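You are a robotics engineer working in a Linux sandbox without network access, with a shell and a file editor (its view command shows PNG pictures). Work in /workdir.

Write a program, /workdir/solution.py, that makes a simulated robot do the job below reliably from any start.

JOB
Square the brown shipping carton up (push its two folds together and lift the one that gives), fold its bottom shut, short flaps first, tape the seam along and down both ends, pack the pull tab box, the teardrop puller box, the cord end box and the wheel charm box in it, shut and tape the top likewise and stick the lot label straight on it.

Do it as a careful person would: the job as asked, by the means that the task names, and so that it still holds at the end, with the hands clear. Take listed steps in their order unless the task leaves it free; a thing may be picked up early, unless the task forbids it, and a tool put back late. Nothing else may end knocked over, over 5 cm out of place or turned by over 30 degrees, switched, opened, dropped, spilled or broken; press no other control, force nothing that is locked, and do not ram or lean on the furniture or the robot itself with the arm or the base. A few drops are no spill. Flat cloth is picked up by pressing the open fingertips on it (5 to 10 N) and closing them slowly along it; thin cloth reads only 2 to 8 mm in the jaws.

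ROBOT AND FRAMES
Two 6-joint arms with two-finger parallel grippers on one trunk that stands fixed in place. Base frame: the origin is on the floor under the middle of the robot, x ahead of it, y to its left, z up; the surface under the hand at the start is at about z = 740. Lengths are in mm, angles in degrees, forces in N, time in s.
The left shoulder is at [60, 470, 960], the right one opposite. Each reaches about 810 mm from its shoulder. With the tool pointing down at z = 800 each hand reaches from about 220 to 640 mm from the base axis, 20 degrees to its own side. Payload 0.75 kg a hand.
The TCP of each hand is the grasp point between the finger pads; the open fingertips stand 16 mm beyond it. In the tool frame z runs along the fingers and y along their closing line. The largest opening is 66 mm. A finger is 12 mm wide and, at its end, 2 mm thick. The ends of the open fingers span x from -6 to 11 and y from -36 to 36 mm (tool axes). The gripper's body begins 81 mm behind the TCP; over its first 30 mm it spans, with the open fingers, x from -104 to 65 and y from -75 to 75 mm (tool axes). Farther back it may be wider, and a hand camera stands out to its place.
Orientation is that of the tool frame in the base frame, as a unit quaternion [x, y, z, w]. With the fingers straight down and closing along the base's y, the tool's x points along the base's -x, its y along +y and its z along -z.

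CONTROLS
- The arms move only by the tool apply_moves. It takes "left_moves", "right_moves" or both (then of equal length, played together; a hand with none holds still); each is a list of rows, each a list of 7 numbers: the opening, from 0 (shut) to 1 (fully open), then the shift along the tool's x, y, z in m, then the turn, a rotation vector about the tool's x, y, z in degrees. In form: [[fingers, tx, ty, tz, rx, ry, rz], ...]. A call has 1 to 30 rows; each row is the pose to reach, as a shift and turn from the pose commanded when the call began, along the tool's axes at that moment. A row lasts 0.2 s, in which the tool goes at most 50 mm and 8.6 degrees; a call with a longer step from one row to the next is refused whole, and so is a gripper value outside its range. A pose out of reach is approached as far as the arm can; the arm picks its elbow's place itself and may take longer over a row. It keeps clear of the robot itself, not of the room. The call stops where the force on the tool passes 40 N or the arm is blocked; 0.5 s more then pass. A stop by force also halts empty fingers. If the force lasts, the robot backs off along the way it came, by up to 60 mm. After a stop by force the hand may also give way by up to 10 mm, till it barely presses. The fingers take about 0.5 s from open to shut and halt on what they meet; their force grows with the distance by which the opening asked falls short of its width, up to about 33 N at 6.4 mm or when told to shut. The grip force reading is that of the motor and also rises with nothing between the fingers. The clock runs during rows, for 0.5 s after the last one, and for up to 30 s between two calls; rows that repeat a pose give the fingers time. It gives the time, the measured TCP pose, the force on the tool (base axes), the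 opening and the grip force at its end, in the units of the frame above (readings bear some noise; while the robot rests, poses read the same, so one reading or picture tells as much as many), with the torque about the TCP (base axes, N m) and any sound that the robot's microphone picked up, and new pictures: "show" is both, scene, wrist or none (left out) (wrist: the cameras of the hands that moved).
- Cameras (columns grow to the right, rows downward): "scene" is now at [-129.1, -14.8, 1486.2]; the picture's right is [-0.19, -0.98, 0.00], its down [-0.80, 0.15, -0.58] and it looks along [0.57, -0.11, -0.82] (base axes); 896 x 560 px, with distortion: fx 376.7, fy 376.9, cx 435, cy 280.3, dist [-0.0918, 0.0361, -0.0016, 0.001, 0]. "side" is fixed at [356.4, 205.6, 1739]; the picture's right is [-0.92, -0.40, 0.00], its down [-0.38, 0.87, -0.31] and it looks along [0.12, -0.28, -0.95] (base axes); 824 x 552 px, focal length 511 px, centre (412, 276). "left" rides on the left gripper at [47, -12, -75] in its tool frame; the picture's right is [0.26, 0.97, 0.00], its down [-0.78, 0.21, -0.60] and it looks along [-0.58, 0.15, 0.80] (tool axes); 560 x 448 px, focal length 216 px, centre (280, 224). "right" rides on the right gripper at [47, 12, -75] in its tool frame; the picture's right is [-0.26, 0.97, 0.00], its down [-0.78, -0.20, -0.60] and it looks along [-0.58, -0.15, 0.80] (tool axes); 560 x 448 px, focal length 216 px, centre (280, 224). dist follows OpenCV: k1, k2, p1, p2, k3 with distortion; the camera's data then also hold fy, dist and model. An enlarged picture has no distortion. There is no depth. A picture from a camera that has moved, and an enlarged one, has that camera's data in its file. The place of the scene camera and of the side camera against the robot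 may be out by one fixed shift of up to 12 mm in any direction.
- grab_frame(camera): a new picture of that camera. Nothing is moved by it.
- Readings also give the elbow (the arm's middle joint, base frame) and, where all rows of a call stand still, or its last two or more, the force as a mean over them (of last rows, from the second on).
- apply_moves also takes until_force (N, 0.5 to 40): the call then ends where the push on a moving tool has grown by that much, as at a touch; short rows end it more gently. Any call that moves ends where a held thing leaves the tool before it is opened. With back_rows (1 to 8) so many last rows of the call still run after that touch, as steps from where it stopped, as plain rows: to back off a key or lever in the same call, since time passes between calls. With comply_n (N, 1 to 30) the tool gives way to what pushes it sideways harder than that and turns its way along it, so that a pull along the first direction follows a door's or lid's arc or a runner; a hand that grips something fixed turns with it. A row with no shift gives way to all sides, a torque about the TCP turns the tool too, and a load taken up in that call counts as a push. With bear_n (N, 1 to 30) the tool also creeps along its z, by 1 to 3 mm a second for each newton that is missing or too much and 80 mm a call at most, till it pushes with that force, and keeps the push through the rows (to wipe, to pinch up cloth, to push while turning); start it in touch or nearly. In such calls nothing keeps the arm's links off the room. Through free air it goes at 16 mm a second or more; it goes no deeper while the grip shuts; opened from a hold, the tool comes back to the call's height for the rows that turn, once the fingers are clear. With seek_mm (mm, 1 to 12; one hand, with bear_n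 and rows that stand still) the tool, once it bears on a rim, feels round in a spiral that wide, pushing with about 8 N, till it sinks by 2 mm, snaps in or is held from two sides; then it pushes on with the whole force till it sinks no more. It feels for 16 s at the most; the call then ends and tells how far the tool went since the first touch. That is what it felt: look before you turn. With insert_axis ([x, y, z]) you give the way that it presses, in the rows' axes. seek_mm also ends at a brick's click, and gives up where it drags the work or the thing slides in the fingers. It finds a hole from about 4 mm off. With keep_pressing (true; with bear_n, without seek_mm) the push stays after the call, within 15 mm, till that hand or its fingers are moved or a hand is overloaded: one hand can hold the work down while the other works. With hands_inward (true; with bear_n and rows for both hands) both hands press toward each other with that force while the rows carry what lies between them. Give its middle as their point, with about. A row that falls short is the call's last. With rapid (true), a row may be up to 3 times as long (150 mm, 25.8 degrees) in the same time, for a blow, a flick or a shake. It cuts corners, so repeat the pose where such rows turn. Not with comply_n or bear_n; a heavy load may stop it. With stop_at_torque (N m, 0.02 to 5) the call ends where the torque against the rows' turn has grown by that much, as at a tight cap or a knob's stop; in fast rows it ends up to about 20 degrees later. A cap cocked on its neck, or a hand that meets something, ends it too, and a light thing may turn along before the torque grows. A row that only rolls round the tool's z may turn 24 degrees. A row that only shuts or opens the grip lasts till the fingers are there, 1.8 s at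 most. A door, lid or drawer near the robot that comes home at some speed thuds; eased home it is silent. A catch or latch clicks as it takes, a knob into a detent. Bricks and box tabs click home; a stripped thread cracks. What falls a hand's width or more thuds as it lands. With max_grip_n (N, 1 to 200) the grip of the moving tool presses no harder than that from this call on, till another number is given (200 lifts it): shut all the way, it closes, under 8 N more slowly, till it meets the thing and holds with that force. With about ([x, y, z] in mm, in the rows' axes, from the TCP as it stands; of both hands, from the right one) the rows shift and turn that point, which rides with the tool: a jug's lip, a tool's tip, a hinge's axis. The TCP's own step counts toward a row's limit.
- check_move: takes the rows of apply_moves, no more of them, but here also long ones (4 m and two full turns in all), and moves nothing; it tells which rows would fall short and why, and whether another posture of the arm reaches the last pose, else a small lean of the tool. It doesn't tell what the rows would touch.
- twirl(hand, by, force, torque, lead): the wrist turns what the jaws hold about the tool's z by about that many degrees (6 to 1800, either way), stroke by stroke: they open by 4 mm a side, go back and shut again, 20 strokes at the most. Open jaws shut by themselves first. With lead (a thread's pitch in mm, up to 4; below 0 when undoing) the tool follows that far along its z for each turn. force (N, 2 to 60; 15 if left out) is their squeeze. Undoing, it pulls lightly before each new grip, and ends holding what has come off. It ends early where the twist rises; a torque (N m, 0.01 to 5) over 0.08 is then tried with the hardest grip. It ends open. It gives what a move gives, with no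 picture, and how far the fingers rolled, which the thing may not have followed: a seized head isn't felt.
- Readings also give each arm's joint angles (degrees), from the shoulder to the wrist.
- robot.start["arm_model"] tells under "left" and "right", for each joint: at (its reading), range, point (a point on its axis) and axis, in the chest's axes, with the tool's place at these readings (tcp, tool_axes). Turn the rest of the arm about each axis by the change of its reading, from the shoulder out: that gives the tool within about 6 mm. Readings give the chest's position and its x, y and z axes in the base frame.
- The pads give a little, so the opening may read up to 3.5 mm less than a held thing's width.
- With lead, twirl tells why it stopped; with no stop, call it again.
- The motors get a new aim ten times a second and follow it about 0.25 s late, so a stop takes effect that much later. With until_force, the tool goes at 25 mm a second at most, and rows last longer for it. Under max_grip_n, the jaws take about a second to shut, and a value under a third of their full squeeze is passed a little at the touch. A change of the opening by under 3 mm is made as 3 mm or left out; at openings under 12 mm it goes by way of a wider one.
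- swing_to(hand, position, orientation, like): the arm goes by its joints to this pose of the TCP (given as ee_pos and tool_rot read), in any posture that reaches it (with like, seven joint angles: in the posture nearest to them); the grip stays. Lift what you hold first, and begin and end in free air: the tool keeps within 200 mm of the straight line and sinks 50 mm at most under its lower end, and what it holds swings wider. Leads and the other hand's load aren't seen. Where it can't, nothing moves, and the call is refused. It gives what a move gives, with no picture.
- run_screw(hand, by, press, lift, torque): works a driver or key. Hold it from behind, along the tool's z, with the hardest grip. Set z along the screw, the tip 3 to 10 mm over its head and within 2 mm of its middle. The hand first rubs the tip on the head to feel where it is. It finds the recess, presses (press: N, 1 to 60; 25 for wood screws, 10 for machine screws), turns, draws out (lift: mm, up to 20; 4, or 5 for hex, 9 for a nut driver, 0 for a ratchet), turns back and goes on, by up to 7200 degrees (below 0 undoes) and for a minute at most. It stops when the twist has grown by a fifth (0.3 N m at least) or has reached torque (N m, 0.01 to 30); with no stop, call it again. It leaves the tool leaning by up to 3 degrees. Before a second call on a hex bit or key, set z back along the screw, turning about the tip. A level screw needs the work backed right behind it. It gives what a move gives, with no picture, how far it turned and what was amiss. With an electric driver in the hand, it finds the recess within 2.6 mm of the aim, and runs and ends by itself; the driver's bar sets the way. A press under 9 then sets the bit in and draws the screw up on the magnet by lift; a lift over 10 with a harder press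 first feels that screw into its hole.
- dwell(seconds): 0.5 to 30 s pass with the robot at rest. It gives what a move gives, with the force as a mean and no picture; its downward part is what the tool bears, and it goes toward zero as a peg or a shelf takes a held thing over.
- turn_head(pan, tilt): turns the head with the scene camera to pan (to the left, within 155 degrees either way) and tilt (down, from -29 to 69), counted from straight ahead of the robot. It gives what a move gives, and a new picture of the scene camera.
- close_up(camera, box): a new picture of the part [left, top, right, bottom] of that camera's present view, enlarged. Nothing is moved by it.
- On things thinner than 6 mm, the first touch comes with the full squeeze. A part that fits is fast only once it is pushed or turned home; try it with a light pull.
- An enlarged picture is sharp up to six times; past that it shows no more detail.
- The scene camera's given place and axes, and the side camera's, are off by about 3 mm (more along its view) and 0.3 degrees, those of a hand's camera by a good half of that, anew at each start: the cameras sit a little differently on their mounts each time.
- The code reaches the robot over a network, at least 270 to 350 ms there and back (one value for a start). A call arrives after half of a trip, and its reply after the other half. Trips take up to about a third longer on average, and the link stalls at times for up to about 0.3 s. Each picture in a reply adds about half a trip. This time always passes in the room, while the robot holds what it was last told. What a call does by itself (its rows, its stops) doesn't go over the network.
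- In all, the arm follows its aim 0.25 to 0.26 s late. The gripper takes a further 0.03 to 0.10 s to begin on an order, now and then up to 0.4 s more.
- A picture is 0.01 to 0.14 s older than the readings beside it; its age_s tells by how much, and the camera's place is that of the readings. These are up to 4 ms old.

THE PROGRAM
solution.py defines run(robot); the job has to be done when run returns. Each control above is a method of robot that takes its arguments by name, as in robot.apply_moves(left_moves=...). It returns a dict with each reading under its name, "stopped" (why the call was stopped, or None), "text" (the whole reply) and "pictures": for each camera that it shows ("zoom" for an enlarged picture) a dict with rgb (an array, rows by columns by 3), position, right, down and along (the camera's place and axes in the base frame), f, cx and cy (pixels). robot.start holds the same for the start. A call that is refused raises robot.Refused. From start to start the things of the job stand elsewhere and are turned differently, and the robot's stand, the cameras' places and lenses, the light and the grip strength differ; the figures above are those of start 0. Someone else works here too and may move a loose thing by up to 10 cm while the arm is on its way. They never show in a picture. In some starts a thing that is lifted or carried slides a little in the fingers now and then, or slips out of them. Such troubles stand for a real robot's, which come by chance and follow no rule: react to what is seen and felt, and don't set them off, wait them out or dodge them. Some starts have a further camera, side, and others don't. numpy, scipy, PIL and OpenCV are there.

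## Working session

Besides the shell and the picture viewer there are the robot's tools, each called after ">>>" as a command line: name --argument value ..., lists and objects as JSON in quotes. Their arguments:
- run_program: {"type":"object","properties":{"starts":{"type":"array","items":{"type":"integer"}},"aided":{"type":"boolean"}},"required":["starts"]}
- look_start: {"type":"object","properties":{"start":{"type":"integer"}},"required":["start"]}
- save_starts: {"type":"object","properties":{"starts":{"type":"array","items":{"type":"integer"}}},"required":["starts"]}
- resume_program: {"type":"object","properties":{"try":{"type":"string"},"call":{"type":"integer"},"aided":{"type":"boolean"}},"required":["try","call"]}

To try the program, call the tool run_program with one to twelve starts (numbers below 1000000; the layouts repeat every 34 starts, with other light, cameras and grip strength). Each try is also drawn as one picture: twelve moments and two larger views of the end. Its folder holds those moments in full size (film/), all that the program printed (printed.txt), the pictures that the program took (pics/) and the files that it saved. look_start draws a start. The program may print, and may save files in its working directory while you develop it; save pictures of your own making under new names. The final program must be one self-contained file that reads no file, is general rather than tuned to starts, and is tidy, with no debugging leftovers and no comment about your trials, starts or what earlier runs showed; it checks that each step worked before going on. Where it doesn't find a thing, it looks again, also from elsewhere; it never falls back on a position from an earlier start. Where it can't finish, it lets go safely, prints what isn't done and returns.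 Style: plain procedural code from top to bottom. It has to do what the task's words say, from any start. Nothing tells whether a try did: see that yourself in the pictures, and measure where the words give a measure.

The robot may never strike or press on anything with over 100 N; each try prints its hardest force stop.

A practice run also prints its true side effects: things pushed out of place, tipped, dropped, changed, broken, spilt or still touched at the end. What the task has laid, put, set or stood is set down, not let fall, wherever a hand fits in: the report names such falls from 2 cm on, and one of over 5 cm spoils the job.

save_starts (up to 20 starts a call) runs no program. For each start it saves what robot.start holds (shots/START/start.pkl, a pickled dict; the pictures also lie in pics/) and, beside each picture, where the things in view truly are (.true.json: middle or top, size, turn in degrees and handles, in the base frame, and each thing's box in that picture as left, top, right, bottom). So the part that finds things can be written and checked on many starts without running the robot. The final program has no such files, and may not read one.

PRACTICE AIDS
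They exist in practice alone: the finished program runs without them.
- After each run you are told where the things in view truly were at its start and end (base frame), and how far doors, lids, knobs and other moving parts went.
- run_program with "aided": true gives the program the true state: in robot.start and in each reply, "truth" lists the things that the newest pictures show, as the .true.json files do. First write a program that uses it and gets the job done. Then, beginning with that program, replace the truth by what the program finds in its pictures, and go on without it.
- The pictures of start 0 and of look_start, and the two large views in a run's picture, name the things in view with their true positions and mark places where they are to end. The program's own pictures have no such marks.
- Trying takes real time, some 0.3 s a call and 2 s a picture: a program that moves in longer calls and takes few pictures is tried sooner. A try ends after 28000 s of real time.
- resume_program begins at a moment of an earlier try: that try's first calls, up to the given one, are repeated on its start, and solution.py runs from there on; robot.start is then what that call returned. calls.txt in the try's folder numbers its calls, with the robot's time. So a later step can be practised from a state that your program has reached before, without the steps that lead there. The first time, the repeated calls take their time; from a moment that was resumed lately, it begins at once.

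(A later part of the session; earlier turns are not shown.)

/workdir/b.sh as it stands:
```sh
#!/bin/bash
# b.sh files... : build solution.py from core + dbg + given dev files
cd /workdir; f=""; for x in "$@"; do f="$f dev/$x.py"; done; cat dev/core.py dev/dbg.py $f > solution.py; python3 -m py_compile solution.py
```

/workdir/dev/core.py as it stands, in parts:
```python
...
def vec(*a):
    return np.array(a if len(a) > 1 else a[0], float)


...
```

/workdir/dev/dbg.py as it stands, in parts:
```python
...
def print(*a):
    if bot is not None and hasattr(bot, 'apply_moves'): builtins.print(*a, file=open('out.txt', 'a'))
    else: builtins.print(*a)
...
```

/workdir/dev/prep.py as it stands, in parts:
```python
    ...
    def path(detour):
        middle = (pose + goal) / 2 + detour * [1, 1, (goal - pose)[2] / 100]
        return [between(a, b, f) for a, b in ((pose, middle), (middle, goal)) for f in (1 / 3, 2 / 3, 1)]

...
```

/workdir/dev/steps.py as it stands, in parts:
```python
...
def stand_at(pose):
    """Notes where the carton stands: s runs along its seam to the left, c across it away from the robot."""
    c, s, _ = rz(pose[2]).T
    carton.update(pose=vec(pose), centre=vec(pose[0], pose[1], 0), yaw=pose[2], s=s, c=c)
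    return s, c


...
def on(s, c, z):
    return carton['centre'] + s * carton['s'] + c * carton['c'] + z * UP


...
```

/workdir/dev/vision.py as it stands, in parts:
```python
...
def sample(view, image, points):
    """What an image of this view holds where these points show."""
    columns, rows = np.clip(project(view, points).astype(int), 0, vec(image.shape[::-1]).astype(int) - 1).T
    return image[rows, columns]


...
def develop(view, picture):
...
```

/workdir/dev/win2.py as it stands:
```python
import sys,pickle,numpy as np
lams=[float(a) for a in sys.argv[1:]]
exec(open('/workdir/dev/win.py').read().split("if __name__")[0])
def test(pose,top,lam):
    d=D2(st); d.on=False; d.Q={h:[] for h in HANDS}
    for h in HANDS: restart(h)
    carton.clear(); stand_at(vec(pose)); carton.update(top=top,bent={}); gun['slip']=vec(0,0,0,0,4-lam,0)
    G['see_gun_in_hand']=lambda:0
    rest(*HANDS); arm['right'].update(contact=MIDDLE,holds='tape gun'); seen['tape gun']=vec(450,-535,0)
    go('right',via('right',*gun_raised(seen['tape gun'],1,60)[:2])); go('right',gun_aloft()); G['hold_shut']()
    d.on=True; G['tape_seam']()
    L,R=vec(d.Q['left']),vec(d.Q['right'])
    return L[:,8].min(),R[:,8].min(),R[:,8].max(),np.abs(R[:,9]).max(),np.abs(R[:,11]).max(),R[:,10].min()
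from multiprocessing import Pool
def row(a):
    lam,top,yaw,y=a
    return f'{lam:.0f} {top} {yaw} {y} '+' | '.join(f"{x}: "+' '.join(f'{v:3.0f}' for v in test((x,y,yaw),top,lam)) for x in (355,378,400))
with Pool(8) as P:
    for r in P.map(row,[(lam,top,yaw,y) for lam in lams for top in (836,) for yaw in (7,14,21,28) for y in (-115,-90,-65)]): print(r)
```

```bash
cd /workdir; cp -r dev dev_bak_1700; for d in runs/088_start*; do echo "== $d"; grep -E "^(s92|s112|s132|beyond)" $d/out.txt | sed -E 's/t=[0-9]+ //; s/ [a-z]{3}=[-0-9]+//g; s/\| L \[[^]]*\]//' | cut -c1-140; done 2>/dev/null | head -100
```

```text
== runs/088_start34
s92       d [  0.8  -0.5 861.2] yaw -1.5 tilt 0 lw=90  R [-3.1 -9.9 -6.5] roller [ 74.3  -5.  921.1] a 40
s112      d [  0.7  -0.4 861.2] yaw -1.4 tilt 0 lw=90  R [-1.6 -8.4 -7.6] roller [ 96.7  -5.8 920.7] a 38
s132      d [  0.6  -0.1 861.2] yaw -1.6 tilt 0 lw=90  R [  8.6  -5.1 -12.1] roller [143.7  -2.2 901.9] a 47
beyond    d [  0.6   0.2 861.2] yaw -1.7 tilt 0 lw=90  R [2.3 6.5 6.8] roller [140.3   9.8 900. ] a 37
== runs/088_start35
s92       d [ -0.5   3.2 861.2] yaw -0.6 tilt 0 lw=90  R [-2.2 -8.6 -7.3] roller [ 75.4  -2.5 919.5] a 41
s112      d [ -0.5   3.2 861.2] yaw -0.6 tilt 0 lw=90  R [-0.2 -7.7 -8.4] roller [ 95.3  -1.  920.1] a 40
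s132      d [ -0.5   3.2 861.2] yaw -0.6 tilt 0 lw=90  R [  7.5  -4.  -11. ] roller [140.4   5.8 904. ] a 48
beyond    d [ -0.5   3.2 861.2] yaw -0.6 tilt 0 lw=90  R [1.  4.5 8.4] roller [136.7  12.5 903. ] a 37
== runs/088_start36
s92       d [  0.4   4.1 861.2] yaw -0.0 tilt 0 lw=90  R [  1.4 -10.  -11.4] roller [ 66.5  -2.6 921. ] a 39
s112      d [  0.3   4.4 861.3] yaw -0.2 tilt 0 lw=90  R [  2.2  -9.5 -11.9] roller [ 88.   -4.  920.9] a 37
s132      d [  0.3   4.6 861.4] yaw -0.1 tilt 0 lw=90  R [ 6.7 -3.9 -8.2] roller [143.3  -2.1 899.5] a 50
beyond    d [  0.3   4.6 861.4] yaw -0.1 tilt 0 lw=90  R [0.9 4.9 8.3] roller [137.6   7.7 896.3] a 39
== runs/088_start37
s92       d [  2.2   1.6 861.2] yaw -0.3 tilt 0 lw=90  R [-3.1 -7.5 -5.6] roller [ 74.6  -4.6 920.5] a 41
s112      d [  2.2   1.5 861.2] yaw -0.3 tilt 0 lw=90  R [-2.  -7.  -6.2] roller [ 97.2  -2.4 919. ] a 40
s132      d [  2.2   1.7 861.2] yaw -0.4 tilt 0 lw=90  R [ 7.5 -3.6 -9.1] roller [136.8  -1.3 906.6] a 47
beyond    d [  2.2   1.7 861.2] yaw -0.4 tilt 0 lw=90  R [2.1 6.7 9.2] roller [134.9  10.9 906.7] a 36
s92       d [  1.5   2.9 787.2] yaw -0.7 tilt 0 lw=92  R [-3.2 -6.2 -3.7] roller [ 77.3  -5.  845.3] a 42
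s112      d [  1.5   2.9 787.2] yaw -0.7 tilt 0 lw=92  R [-4.  -6.2 -4.2] roller [ 95.6  -4.4 846.2] a 40
s132      d [  1.5   2.9 787.3] yaw -0.7 tilt 0 lw=92  R [ 6.9 -4.  -7.4] roller [137.1  -3.4 833.4] a 47
beyond    d [  1.5   2.9 787.3] yaw -0.7 tilt 0 lw=92  R [2.3 6.1 7. ] roller [136.    6.6 828.6] a 37
== runs/088_start38
s92       d [  3.7  -0.2 861.2] yaw -0.0 tilt 0 lw=88  R [-2.9 -5.2 -2.8] roller [ 78.6  -4.7 920.5] a 42
s112      d [  3.7  -0.1 861.2] yaw -0.0 tilt 0 lw=88  R [-4.  -5.6 -3.6] roller [ 97.5  -3.  920. ] a 40
s132      d [  3.7  -0.1 861.4] yaw -0.0 tilt 0 lw=88  R [ 7.9 -3.3 -9.7] roller [136.3  -1.7 907.3] a 46
beyond    d [  3.7  -0.1 861.4] yaw -0.0 tilt 0 lw=88  R [2.7 6.1 6.9] roller [134.9   5.1 904.9] a 35
s92       d [  0.6   1.2 787.2] yaw 0.7 tilt 0 lw=89  R [-2.4 -4.6 -4.1] roller [ 80.4  -6.6 845.7] a 42
s112      d [  0.6   1.2 787.2] yaw 0.7 tilt 0 lw=89  R [-3.5 -5.5 -4.7] roller [ 99.6  -6.9 846.1] a 40
s132      d [  0.6   1.2 787.3] yaw 0.7 tilt 0 lw=89  R [ 5.9 -4.5 -9.1] roller [138.7  -6.2 833. ] a 46
beyond    d [  0.6   1.2 787.3] yaw 0.7 tilt 0 lw=89  R [2.6 4.8 3.1] roller [138.1   5.5 826.8] a 36
s92       d [  3.8   1.3 787.3] yaw 0.6 tilt 0 lw=89  R [-3.2 -7.1 -1.3] roller [ 78.8  -9.1 845.6] a 43
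s112      d [  3.8   1.3 787.3] yaw 0.6 tilt 0 lw=89  R [-3.2 -5.5 -2.2] roller [ 99.2  -6.8 846. ] a 41
s132      d [  3.8   1.3 787.3] yaw 0.6 tilt 0 lw=89  R [ 6.5 -4.2 -6.2] roller [133.8  -4.  836.5] a 46
beyond    d [  3.8   1.3 787.3] yaw 0.6 tilt 0 lw=89  R [3.5 4.6 5.4] roller [135.5   5.  828.8] a 36
== runs/088_start41
== runs/088_start42
s92       d [ -1.5   0.4 861.3] yaw -0.6 tilt 0 lw=87  R [-4.4 -6.2 -2.5] roller [ 81.5  -3.3 920.4] a 42
s112      d [ -1.4   0.4 861.3] yaw -0.6 tilt 0 lw=87  R [-5.7 -6.2 -2.6] roller [100.3  -3.9 920.1] a 40
s132      d [ -1.5   0.6 861.4] yaw -0.5 tilt 0 lw=87  R [ 5.8 -3.5 -9.9] roller [138.3  -2.5 907.4] a 46
beyond    d [ -1.5   0.6 861.4] yaw -0.5 tilt 0 lw=87  R [0.3 5.6 9. ] roller [135.4   6.4 907.7] a 35
== runs/088_start45
s92       d [ -3.    2.9 861.3] yaw -1.2 tilt 0 lw=88  R [ 0.2 -8.5 -8. ] roller [ 72.8  -2.7 920.1] a 41
s112      d [ -2.8   2.9 861.2] yaw -1.3 tilt 0 lw=88  R [ 0.4 -8.4 -8.9] roller [ 92.9  -1.2 920.7] a 39
s132      d [ -2.8   2.9 861.2] yaw -1.3 tilt 0 lw=88  R [ 7.8 -3.9 -8.6] roller [137.8   2.9 903.7] a 47
beyond    d [ -2.8   2.9 861.2] yaw -1.3 tilt 0 lw=88  R [2.6 6.1 8.4] roller [135.1  11.7 902. ] a 37
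s92       d [ -3.7   4.9 787.2] yaw 0.1 tilt 0 lw=90  R [ -2.3 -10.   -7.3] roller [ 70.8  -5.1 847. ] a 40
s112      d [ -3.7   4.9 787.2] yaw 0.1 tilt 0 lw=90  R [-1.7 -7.9 -8.5] roller [ 91.8  -4.  845.8] a 39
s132      d [ -3.7   4.9 787.3] yaw 0.1 tilt 0 lw=90  R [ 7.1 -4.9 -9.6] roller [136.2   2.  829.9] a 47
beyond    d [ -3.7   4.9 787.3] yaw 0.1 tilt 0 lw=90  R [2.3 5.  7.6] roller [136.2  13.8 827.9] a 38
== runs/088_start46
== runs/088_start47
== runs/088_start48
== runs/088_start49
s92       d [ -1.    5.  861.4] yaw -1.9 tilt 0 lw=89  R [-2.  -6.3 -6.4] roller [ 79.6  -8.7 920.5] a 42
s112      d [ -1.    5.1 861.5] yaw -1.9 tilt 0 lw=89  R [-2.8 -7.2 -7.6] roller [ 97.3  -8.7 920.4] a 40
s132      d [ -1.1   5.5 861.4] yaw -1.9 tilt 0 lw=89  R [  6.9  -3.4 -10.5] roller [140.3  -5.6 906.7] a 47
beyond    d [ -1.1   5.5 861.4] yaw -1.9 tilt 0 lw=89  R [2.4 7.5 8.8] roller [138.7   4.3 906.8] a 37
s92       d [ -1.    4.6 787.3] yaw -0.2 tilt 0 lw=91  R [-3.2 -6.5 -4.9] roller [ 81.4  -5.8 844.7] a 44
s112      d [ -0.9   4.7 787.3] yaw -0.3 tilt 0 lw=91  R [-3.9 -5.4 -6.2] roller [ 95.8  -3.7 847.3] a 40
s132      d [ -0.9   4.7 787.3] yaw -0.3 tilt 0 lw=91  R [  5.9  -3.1 -10.1] roller [138.1  -1.9 834.2] a 47
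beyond    d [ -0.9   4.7 787.3] yaw -0.3 tilt 0 lw=91  R [1.8 6.5 5.9] roller [136.5   8.5 830.8] a 37
```

```bash
cd /workdir; ./b.sh vision find steps prep m2; time python3 dev/win2.py 10; grep -h -E "rest true" runs/088_start*/out.txt | sed -E 's/.*wall/wall/' | cut -c1-12 | tr '\n' ' '
```

```text
10 836 7 -115 355:  36  46 156 136 126  63 | 378:  36  44 153 141 126  63 | 400:  36  42 150 145 127  62
10 836 7 -90 355:  36  36 152 132 134  63 | 378:  36  36 149 136 134  63 | 400:  36  36 146 140 133  63
10 836 7 -65 355:  42  36 148 129 135  63 | 378:  36  36 145 133 135  63 | 400:  36  36 143 136 134  63
10 836 14 -115 355:  44  62 155 153 117  59 | 378:  36  61 152 157 117  58 | 400:  36  60 148 161 117  56
10 836 14 -90 355:  53  50 152 148 123  61 | 378:  42  49 148 152 123  59 | 400:  36  47 145 155 123  57
10 836 14 -65 355:  60  36 148 143 131  62 | 378:  50  36 145 147 132  60 | 400:  39  36 142 151 132  58
10 836 21 -115 355:  61  75 152 170 109  55 | 378:  52  75 148 173 109  54 | 400:  42  74 144 175 108  53
10 836 21 -90 355:  67  66 150 164 114  56 | 378:  60  65 146 167 114  54 | 400:  51  64 142 170 113  53
10 836 21 -65 355:  73  55 146 159 120  56 | 378:  66  54 143 162 119  55 | 400:  58  53 141 165 119  53
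10 836 28 -115 355:  72  87 149 175 102  53 | 378:  65  87 145 175 101  52 | 400:  58  86 143 175 100  52
10 836 28 -90 355:  78  79 146 175 106  53 | 378:  72  79 143 175 105  52 | 400:  65  78 142 175 104  51
10 836 28 -65 355:  83  70 144 173 110  53 | 378:  77  70 142 175 110  51 | 400:  71  69 141 175 109  50
wall 83.9 go wall 90.0 go wall 84.2 go wall 90.2 go wall 82.3 go wall 89.7 go wall 84.5 go wall 84.6 go wall 90.4 go wall 83.1 go wall 90.1 go wall 84.1 go wall 90.3 go wall 82.2 go wall 88.2 go wall 83.6 go wall 82.0 go wall 88.2 go wall 84.4 go 
real	0m37.987s
user	1m11.897s
sys	0m0.342s
```

```bash
cd /workdir; cat dev/t19.py; python3 dev/t19.py 088; grep -h -E "wall-12|wall2 |wall-14" runs/088_start3[4-8]/out.txt | cut -c1-70 | head -60
```

```text
import sys,glob,pickle,numpy as np,cv2
sys.path.insert(0,'/workdir'); from solution import *
def load(f):
    d=pickle.load(open(f,'rb')); rgb=cv2.imdecode(d['png'],1)
    return develop(dict(d),dict(rgb=rgb,f=d['f'],cx=d['centre'][0],cy=d['centre'][1]))
tiles=[]
for f in sorted(sum([glob.glob(f'/workdir/runs/{r}*/end*.pkl') for r in sys.argv[1:]],[])):
    v=load(f); t=v['truth']; stand_at(t['pose'])
    P=vec([on(t['end']*113,y,t['top']-z) for z in np.arange(-10,75,.75) for y in np.arange(-45,45,.75)])
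    px=project(v,P).astype(np.float32).reshape(-1,120,2)
    im=cv2.remap(v['rgb'],px[...,0]-.5,px[...,1]-.5,cv2.INTER_LINEAR); g=np.clip(im.astype(float)*130/np.percentile(im,70),0,255).astype(np.uint8).copy()
    cv2.putText(g,f.split('start')[1].replace('/end',' ')[:7],(2,108),0,.45,(255,255,255),1)
    for z in (0,20,40,60): cv2.line(g,(0,int((z+10)/.75)),(6,int((z+10)/.75)),(0,255,255),1)
    tiles.append(g)
while len(tiles)%10: tiles.append(tiles[0]*0)
Image.fromarray(np.vstack([np.hstack(tiles[i:i+10]) for i in range(0,len(tiles),10)])).save('/workdir/v/a.png')
[675] wall-14    F 4.8 w 25.6 pry -13.8
[677] wall2    F 4.7 w 25.6 pry -13.8
[711] wall-12    F 4.1 w 22.7 pry 0.0
[713] wall-12    F 4.3 w 23.7 pry 4.2
[715] wall-12    F 4.7 w 24.6 pry 7.9
[716] wall-12    F 4.7 w 25.2 pry 9.9
[718] wall-12    F 5.1 w 25.6 pry 11.9
[719] wall-12    F 5.3 w 26.2 pry 13.9
[698] wall-14    F 4.7 w 26.6 pry -15.2
[699] wall2    F 4.7 w 26.6 pry -15.2
[736] wall-12    F 3.8 w 23.4 pry 0.0
[738] wall-12    F 4.0 w 24.6 pry 5.0
[740] wall-12    F 4.6 w 25.9 pry 9.8
[741] wall-12    F 4.9 w 26.2 pry 12.2
[743] wall-12    F 5.1 w 27.2 pry 14.2
[744] wall-12    F 5.6 w 27.5 pry 16.2
[1283] wall-14    F 4.8 w 26.9 pry -15.5
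[1285] wall2    F 3.9 w 26.9 pry -15.5
[1286] wall2    F 4.3 w 26.9 pry -17.5
[1368] wall-14    F 4.8 w 26.9 pry -16.1
[1370] wall2    F 3.4 w 26.6 pry -16.1
[1449] wall-14    F 4.9 w 26.9 pry -16.6
[1451] wall2    F 3.5 w 26.9 pry -16.6
[824] wall-14    F 4.6 w 28.4 pry -19.0
[826] wall2    F 4.6 w 28.4 pry -19.0
[868] wall-12    F 2.7 w 24.5 pry 0.0
[870] wall-12    F 3.2 w 25.9 pry 5.0
[871] wall-12    F 3.6 w 27.4 pry 10.0
[873] wall-12    F 4.4 w 28.8 pry 15.0
[629] wall-14    F 4.8 w 25.4 pry -12.2
[630] wall2    F 4.9 w 25.4 pry -12.2
[666] wall-12    F 4.2 w 23.1 pry 0.0
[667] wall-12    F 4.4 w 23.9 pry 3.9
[669] wall-12    F 4.7 w 24.8 pry 7.2
[670] wall-12    F 5.0 w 25.2 pry 9.2
[672] wall-12    F 5.3 w 25.6 pry 11.2
[1158] wall-14    F 4.9 w 25.4 pry -12.1
[1160] wall2    F 4.8 w 25.6 pry -12.1
[1194] wall-12    F 4.1 w 22.9 pry 0.0
[1196] wall-12    F 4.4 w 23.9 pry 4.3
[1198] wall-12    F 4.8 w 24.8 pry 7.6
[1199] wall-12    F 5.0 w 25.2 pry 9.6
[1200] wall-12    F 5.2 w 25.8 pry 11.6
[1202] wall-12    F 5.5 w 26.2 pry 13.6
[654] wall-14    F 4.7 w 24.5 pry -9.5
[656] wall2    F 4.7 w 24.5 pry -9.5
[691] wall-12    F 4.4 w 22.8 pry 0.0
[693] wall-12    F 4.6 w 23.4 pry 3.3
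[694] wall-12    F 4.8 w 24.1 pry 5.8
[696] wall-12    F 5.2 w 24.5 pry 7.8
[698] wall-12    F 5.3 w 24.8 pry 9.8
[1245] wall-14    F 5.0 w 26.2 pry -14.4
[1247] wall2    F 4.8 w 26.2 pry -14.4
[1284] wall-12    F 4.7 w 22.4 pry 0.0
[1285] wall-12    F 4.7 w 22.8 pry 2.1
[1287] wall-12    F 4.9 w 23.1 pry 4.2
[1288] wall-12    F 5.0 w 23.8 pry 6.2
[1290] wall-12    F 5.3 w 24.1 pry 8.2
[1425] wall-14    F 4.8 w 26.2 pry -14.6
[1427] wall2    F 4.7 w 26.2 pry -14.6
```

View /workdir/v/a.png

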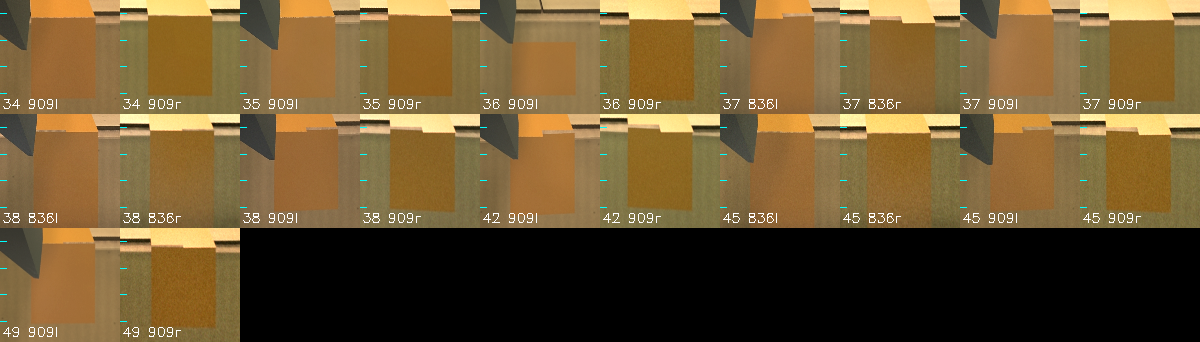

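```bash
cd /workdir; cat > dev/t20.py <<'E'
import sys,glob,pickle,numpy as np,cv2
sys.path.insert(0,'/workdir'); from solution import *
import builtins
def load(f):
    d=pickle.load(open(f,'rb')); rgb=cv2.imdecode(d['png'],1)
    return develop(dict(d),dict(rgb=rgb,f=d['f'],cx=d['centre'][0],cy=d['centre'][1]))
np.set_printoptions(precision=2,suppress=True,linewidth=200)
for f in sorted(sum([glob.glob(f'/workdir/runs/{r}*/end*.pkl') for r in sys.argv[1:]],[])):
    v=load(f); t=v['truth']; stand_at(t['pose']); e=t['end']; top=t['top']; im=v['warm']+v['red']
    row=lambda s,z,ys:np.median(sample(v,im,[on(e*s,y,top-z) for y in ys]))
    builtins.print(f.split('start')[1][:10],vec([row(113,z,range(-10,11,2))-row(113,z,range(36,57,2)) for z in range(8,48,6)]),vec([row(s,0,range(-10,11,2))-row(s,0,range(36,57,2)) for s in (90,96,102,106)]))
E
python3 dev/t20.py 088
```

```text
34/end909l [0.42 0.4  0.37 0.36 0.34 0.33 0.34] [0.74 0.73 0.74 0.74]
34/end909r [0.8  0.8  0.79 0.78 0.77 0.76 0.74] [0.39 0.37 0.34 0.33]
35/end909l [0.44 0.42 0.4  0.39 0.39 0.39 0.39] [0.72 0.71 0.72 0.72]
35/end909r [0.59 0.6  0.62 0.63 0.66 0.65 0.68] [0.34 0.31 0.28 0.26]
36/end909l [0.01 0.   0.   0.45 0.42 0.42 0.4 ] [0.67 0.09 0.01 0.02]
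36/end909r [0.75 0.71 0.69 0.72 0.77 0.76 0.75] [0.24 0.22 0.19 0.18]
37/end836l [0.42 0.41 0.4  0.41 0.4  0.4  0.4 ] [0.72 0.72 0.73 0.78]
37/end836r [0.71 0.59 0.58 0.51 0.48 0.41 0.36] [0.35 0.32 0.29 0.26]
37/end909l [0.37 0.34 0.34 0.33 0.32 0.33 0.33] [0.7  0.7  0.7  0.71]
37/end909r [0.59 0.59 0.57 0.61 0.63 0.64 0.65] [0.3  0.26 0.23 0.21]
38/end836l [0.43 0.4  0.39 0.43 0.43 0.42 0.41] [0.71 0.7  0.72 0.73]
38/end836r [0.68 0.65 0.58 0.57 0.49 0.44 0.39] [0.37 0.36 0.32 0.32]
38/end909l [0.47 0.44 0.43 0.43 0.45 0.43 0.43] [0.72 0.72 0.71 0.76]
38/end909r [0.64 0.63 0.63 0.65 0.65 0.65 0.67] [0.28 0.25 0.21 0.19]
42/end909l [0.46 0.43 0.42 0.43 0.42 0.41 0.43] [0.7  0.7  0.71 0.72]
42/end909r [0.71 0.71 0.71 0.73 0.74 0.74 0.7 ] [0.31 0.28 0.25 0.24]
45/end836l [0.35 0.34 0.31 0.3  0.3  0.32 0.34] [0.73 0.74 0.73 0.74]
45/end836r [0.73 0.65 0.64 0.59 0.52 0.46 0.42] [0.45 0.43 0.41 0.4 ]
45/end909l [0.42 0.39 0.37 0.36 0.37 0.37 0.37] [0.74 0.75 0.73 0.75]
45/end909r [0.75 0.71 0.75 0.74 0.75 0.73 0.73] [0.37 0.33 0.29 0.28]
49/end909l [0.4  0.38 0.37 0.36 0.34 0.33 0.32] [0.71 0.72 0.72 0.74]
49/end909r [0.78 0.77 0.72 0.78 0.72 0.74 0.69] [0.32 0.28 0.24 0.21]
```

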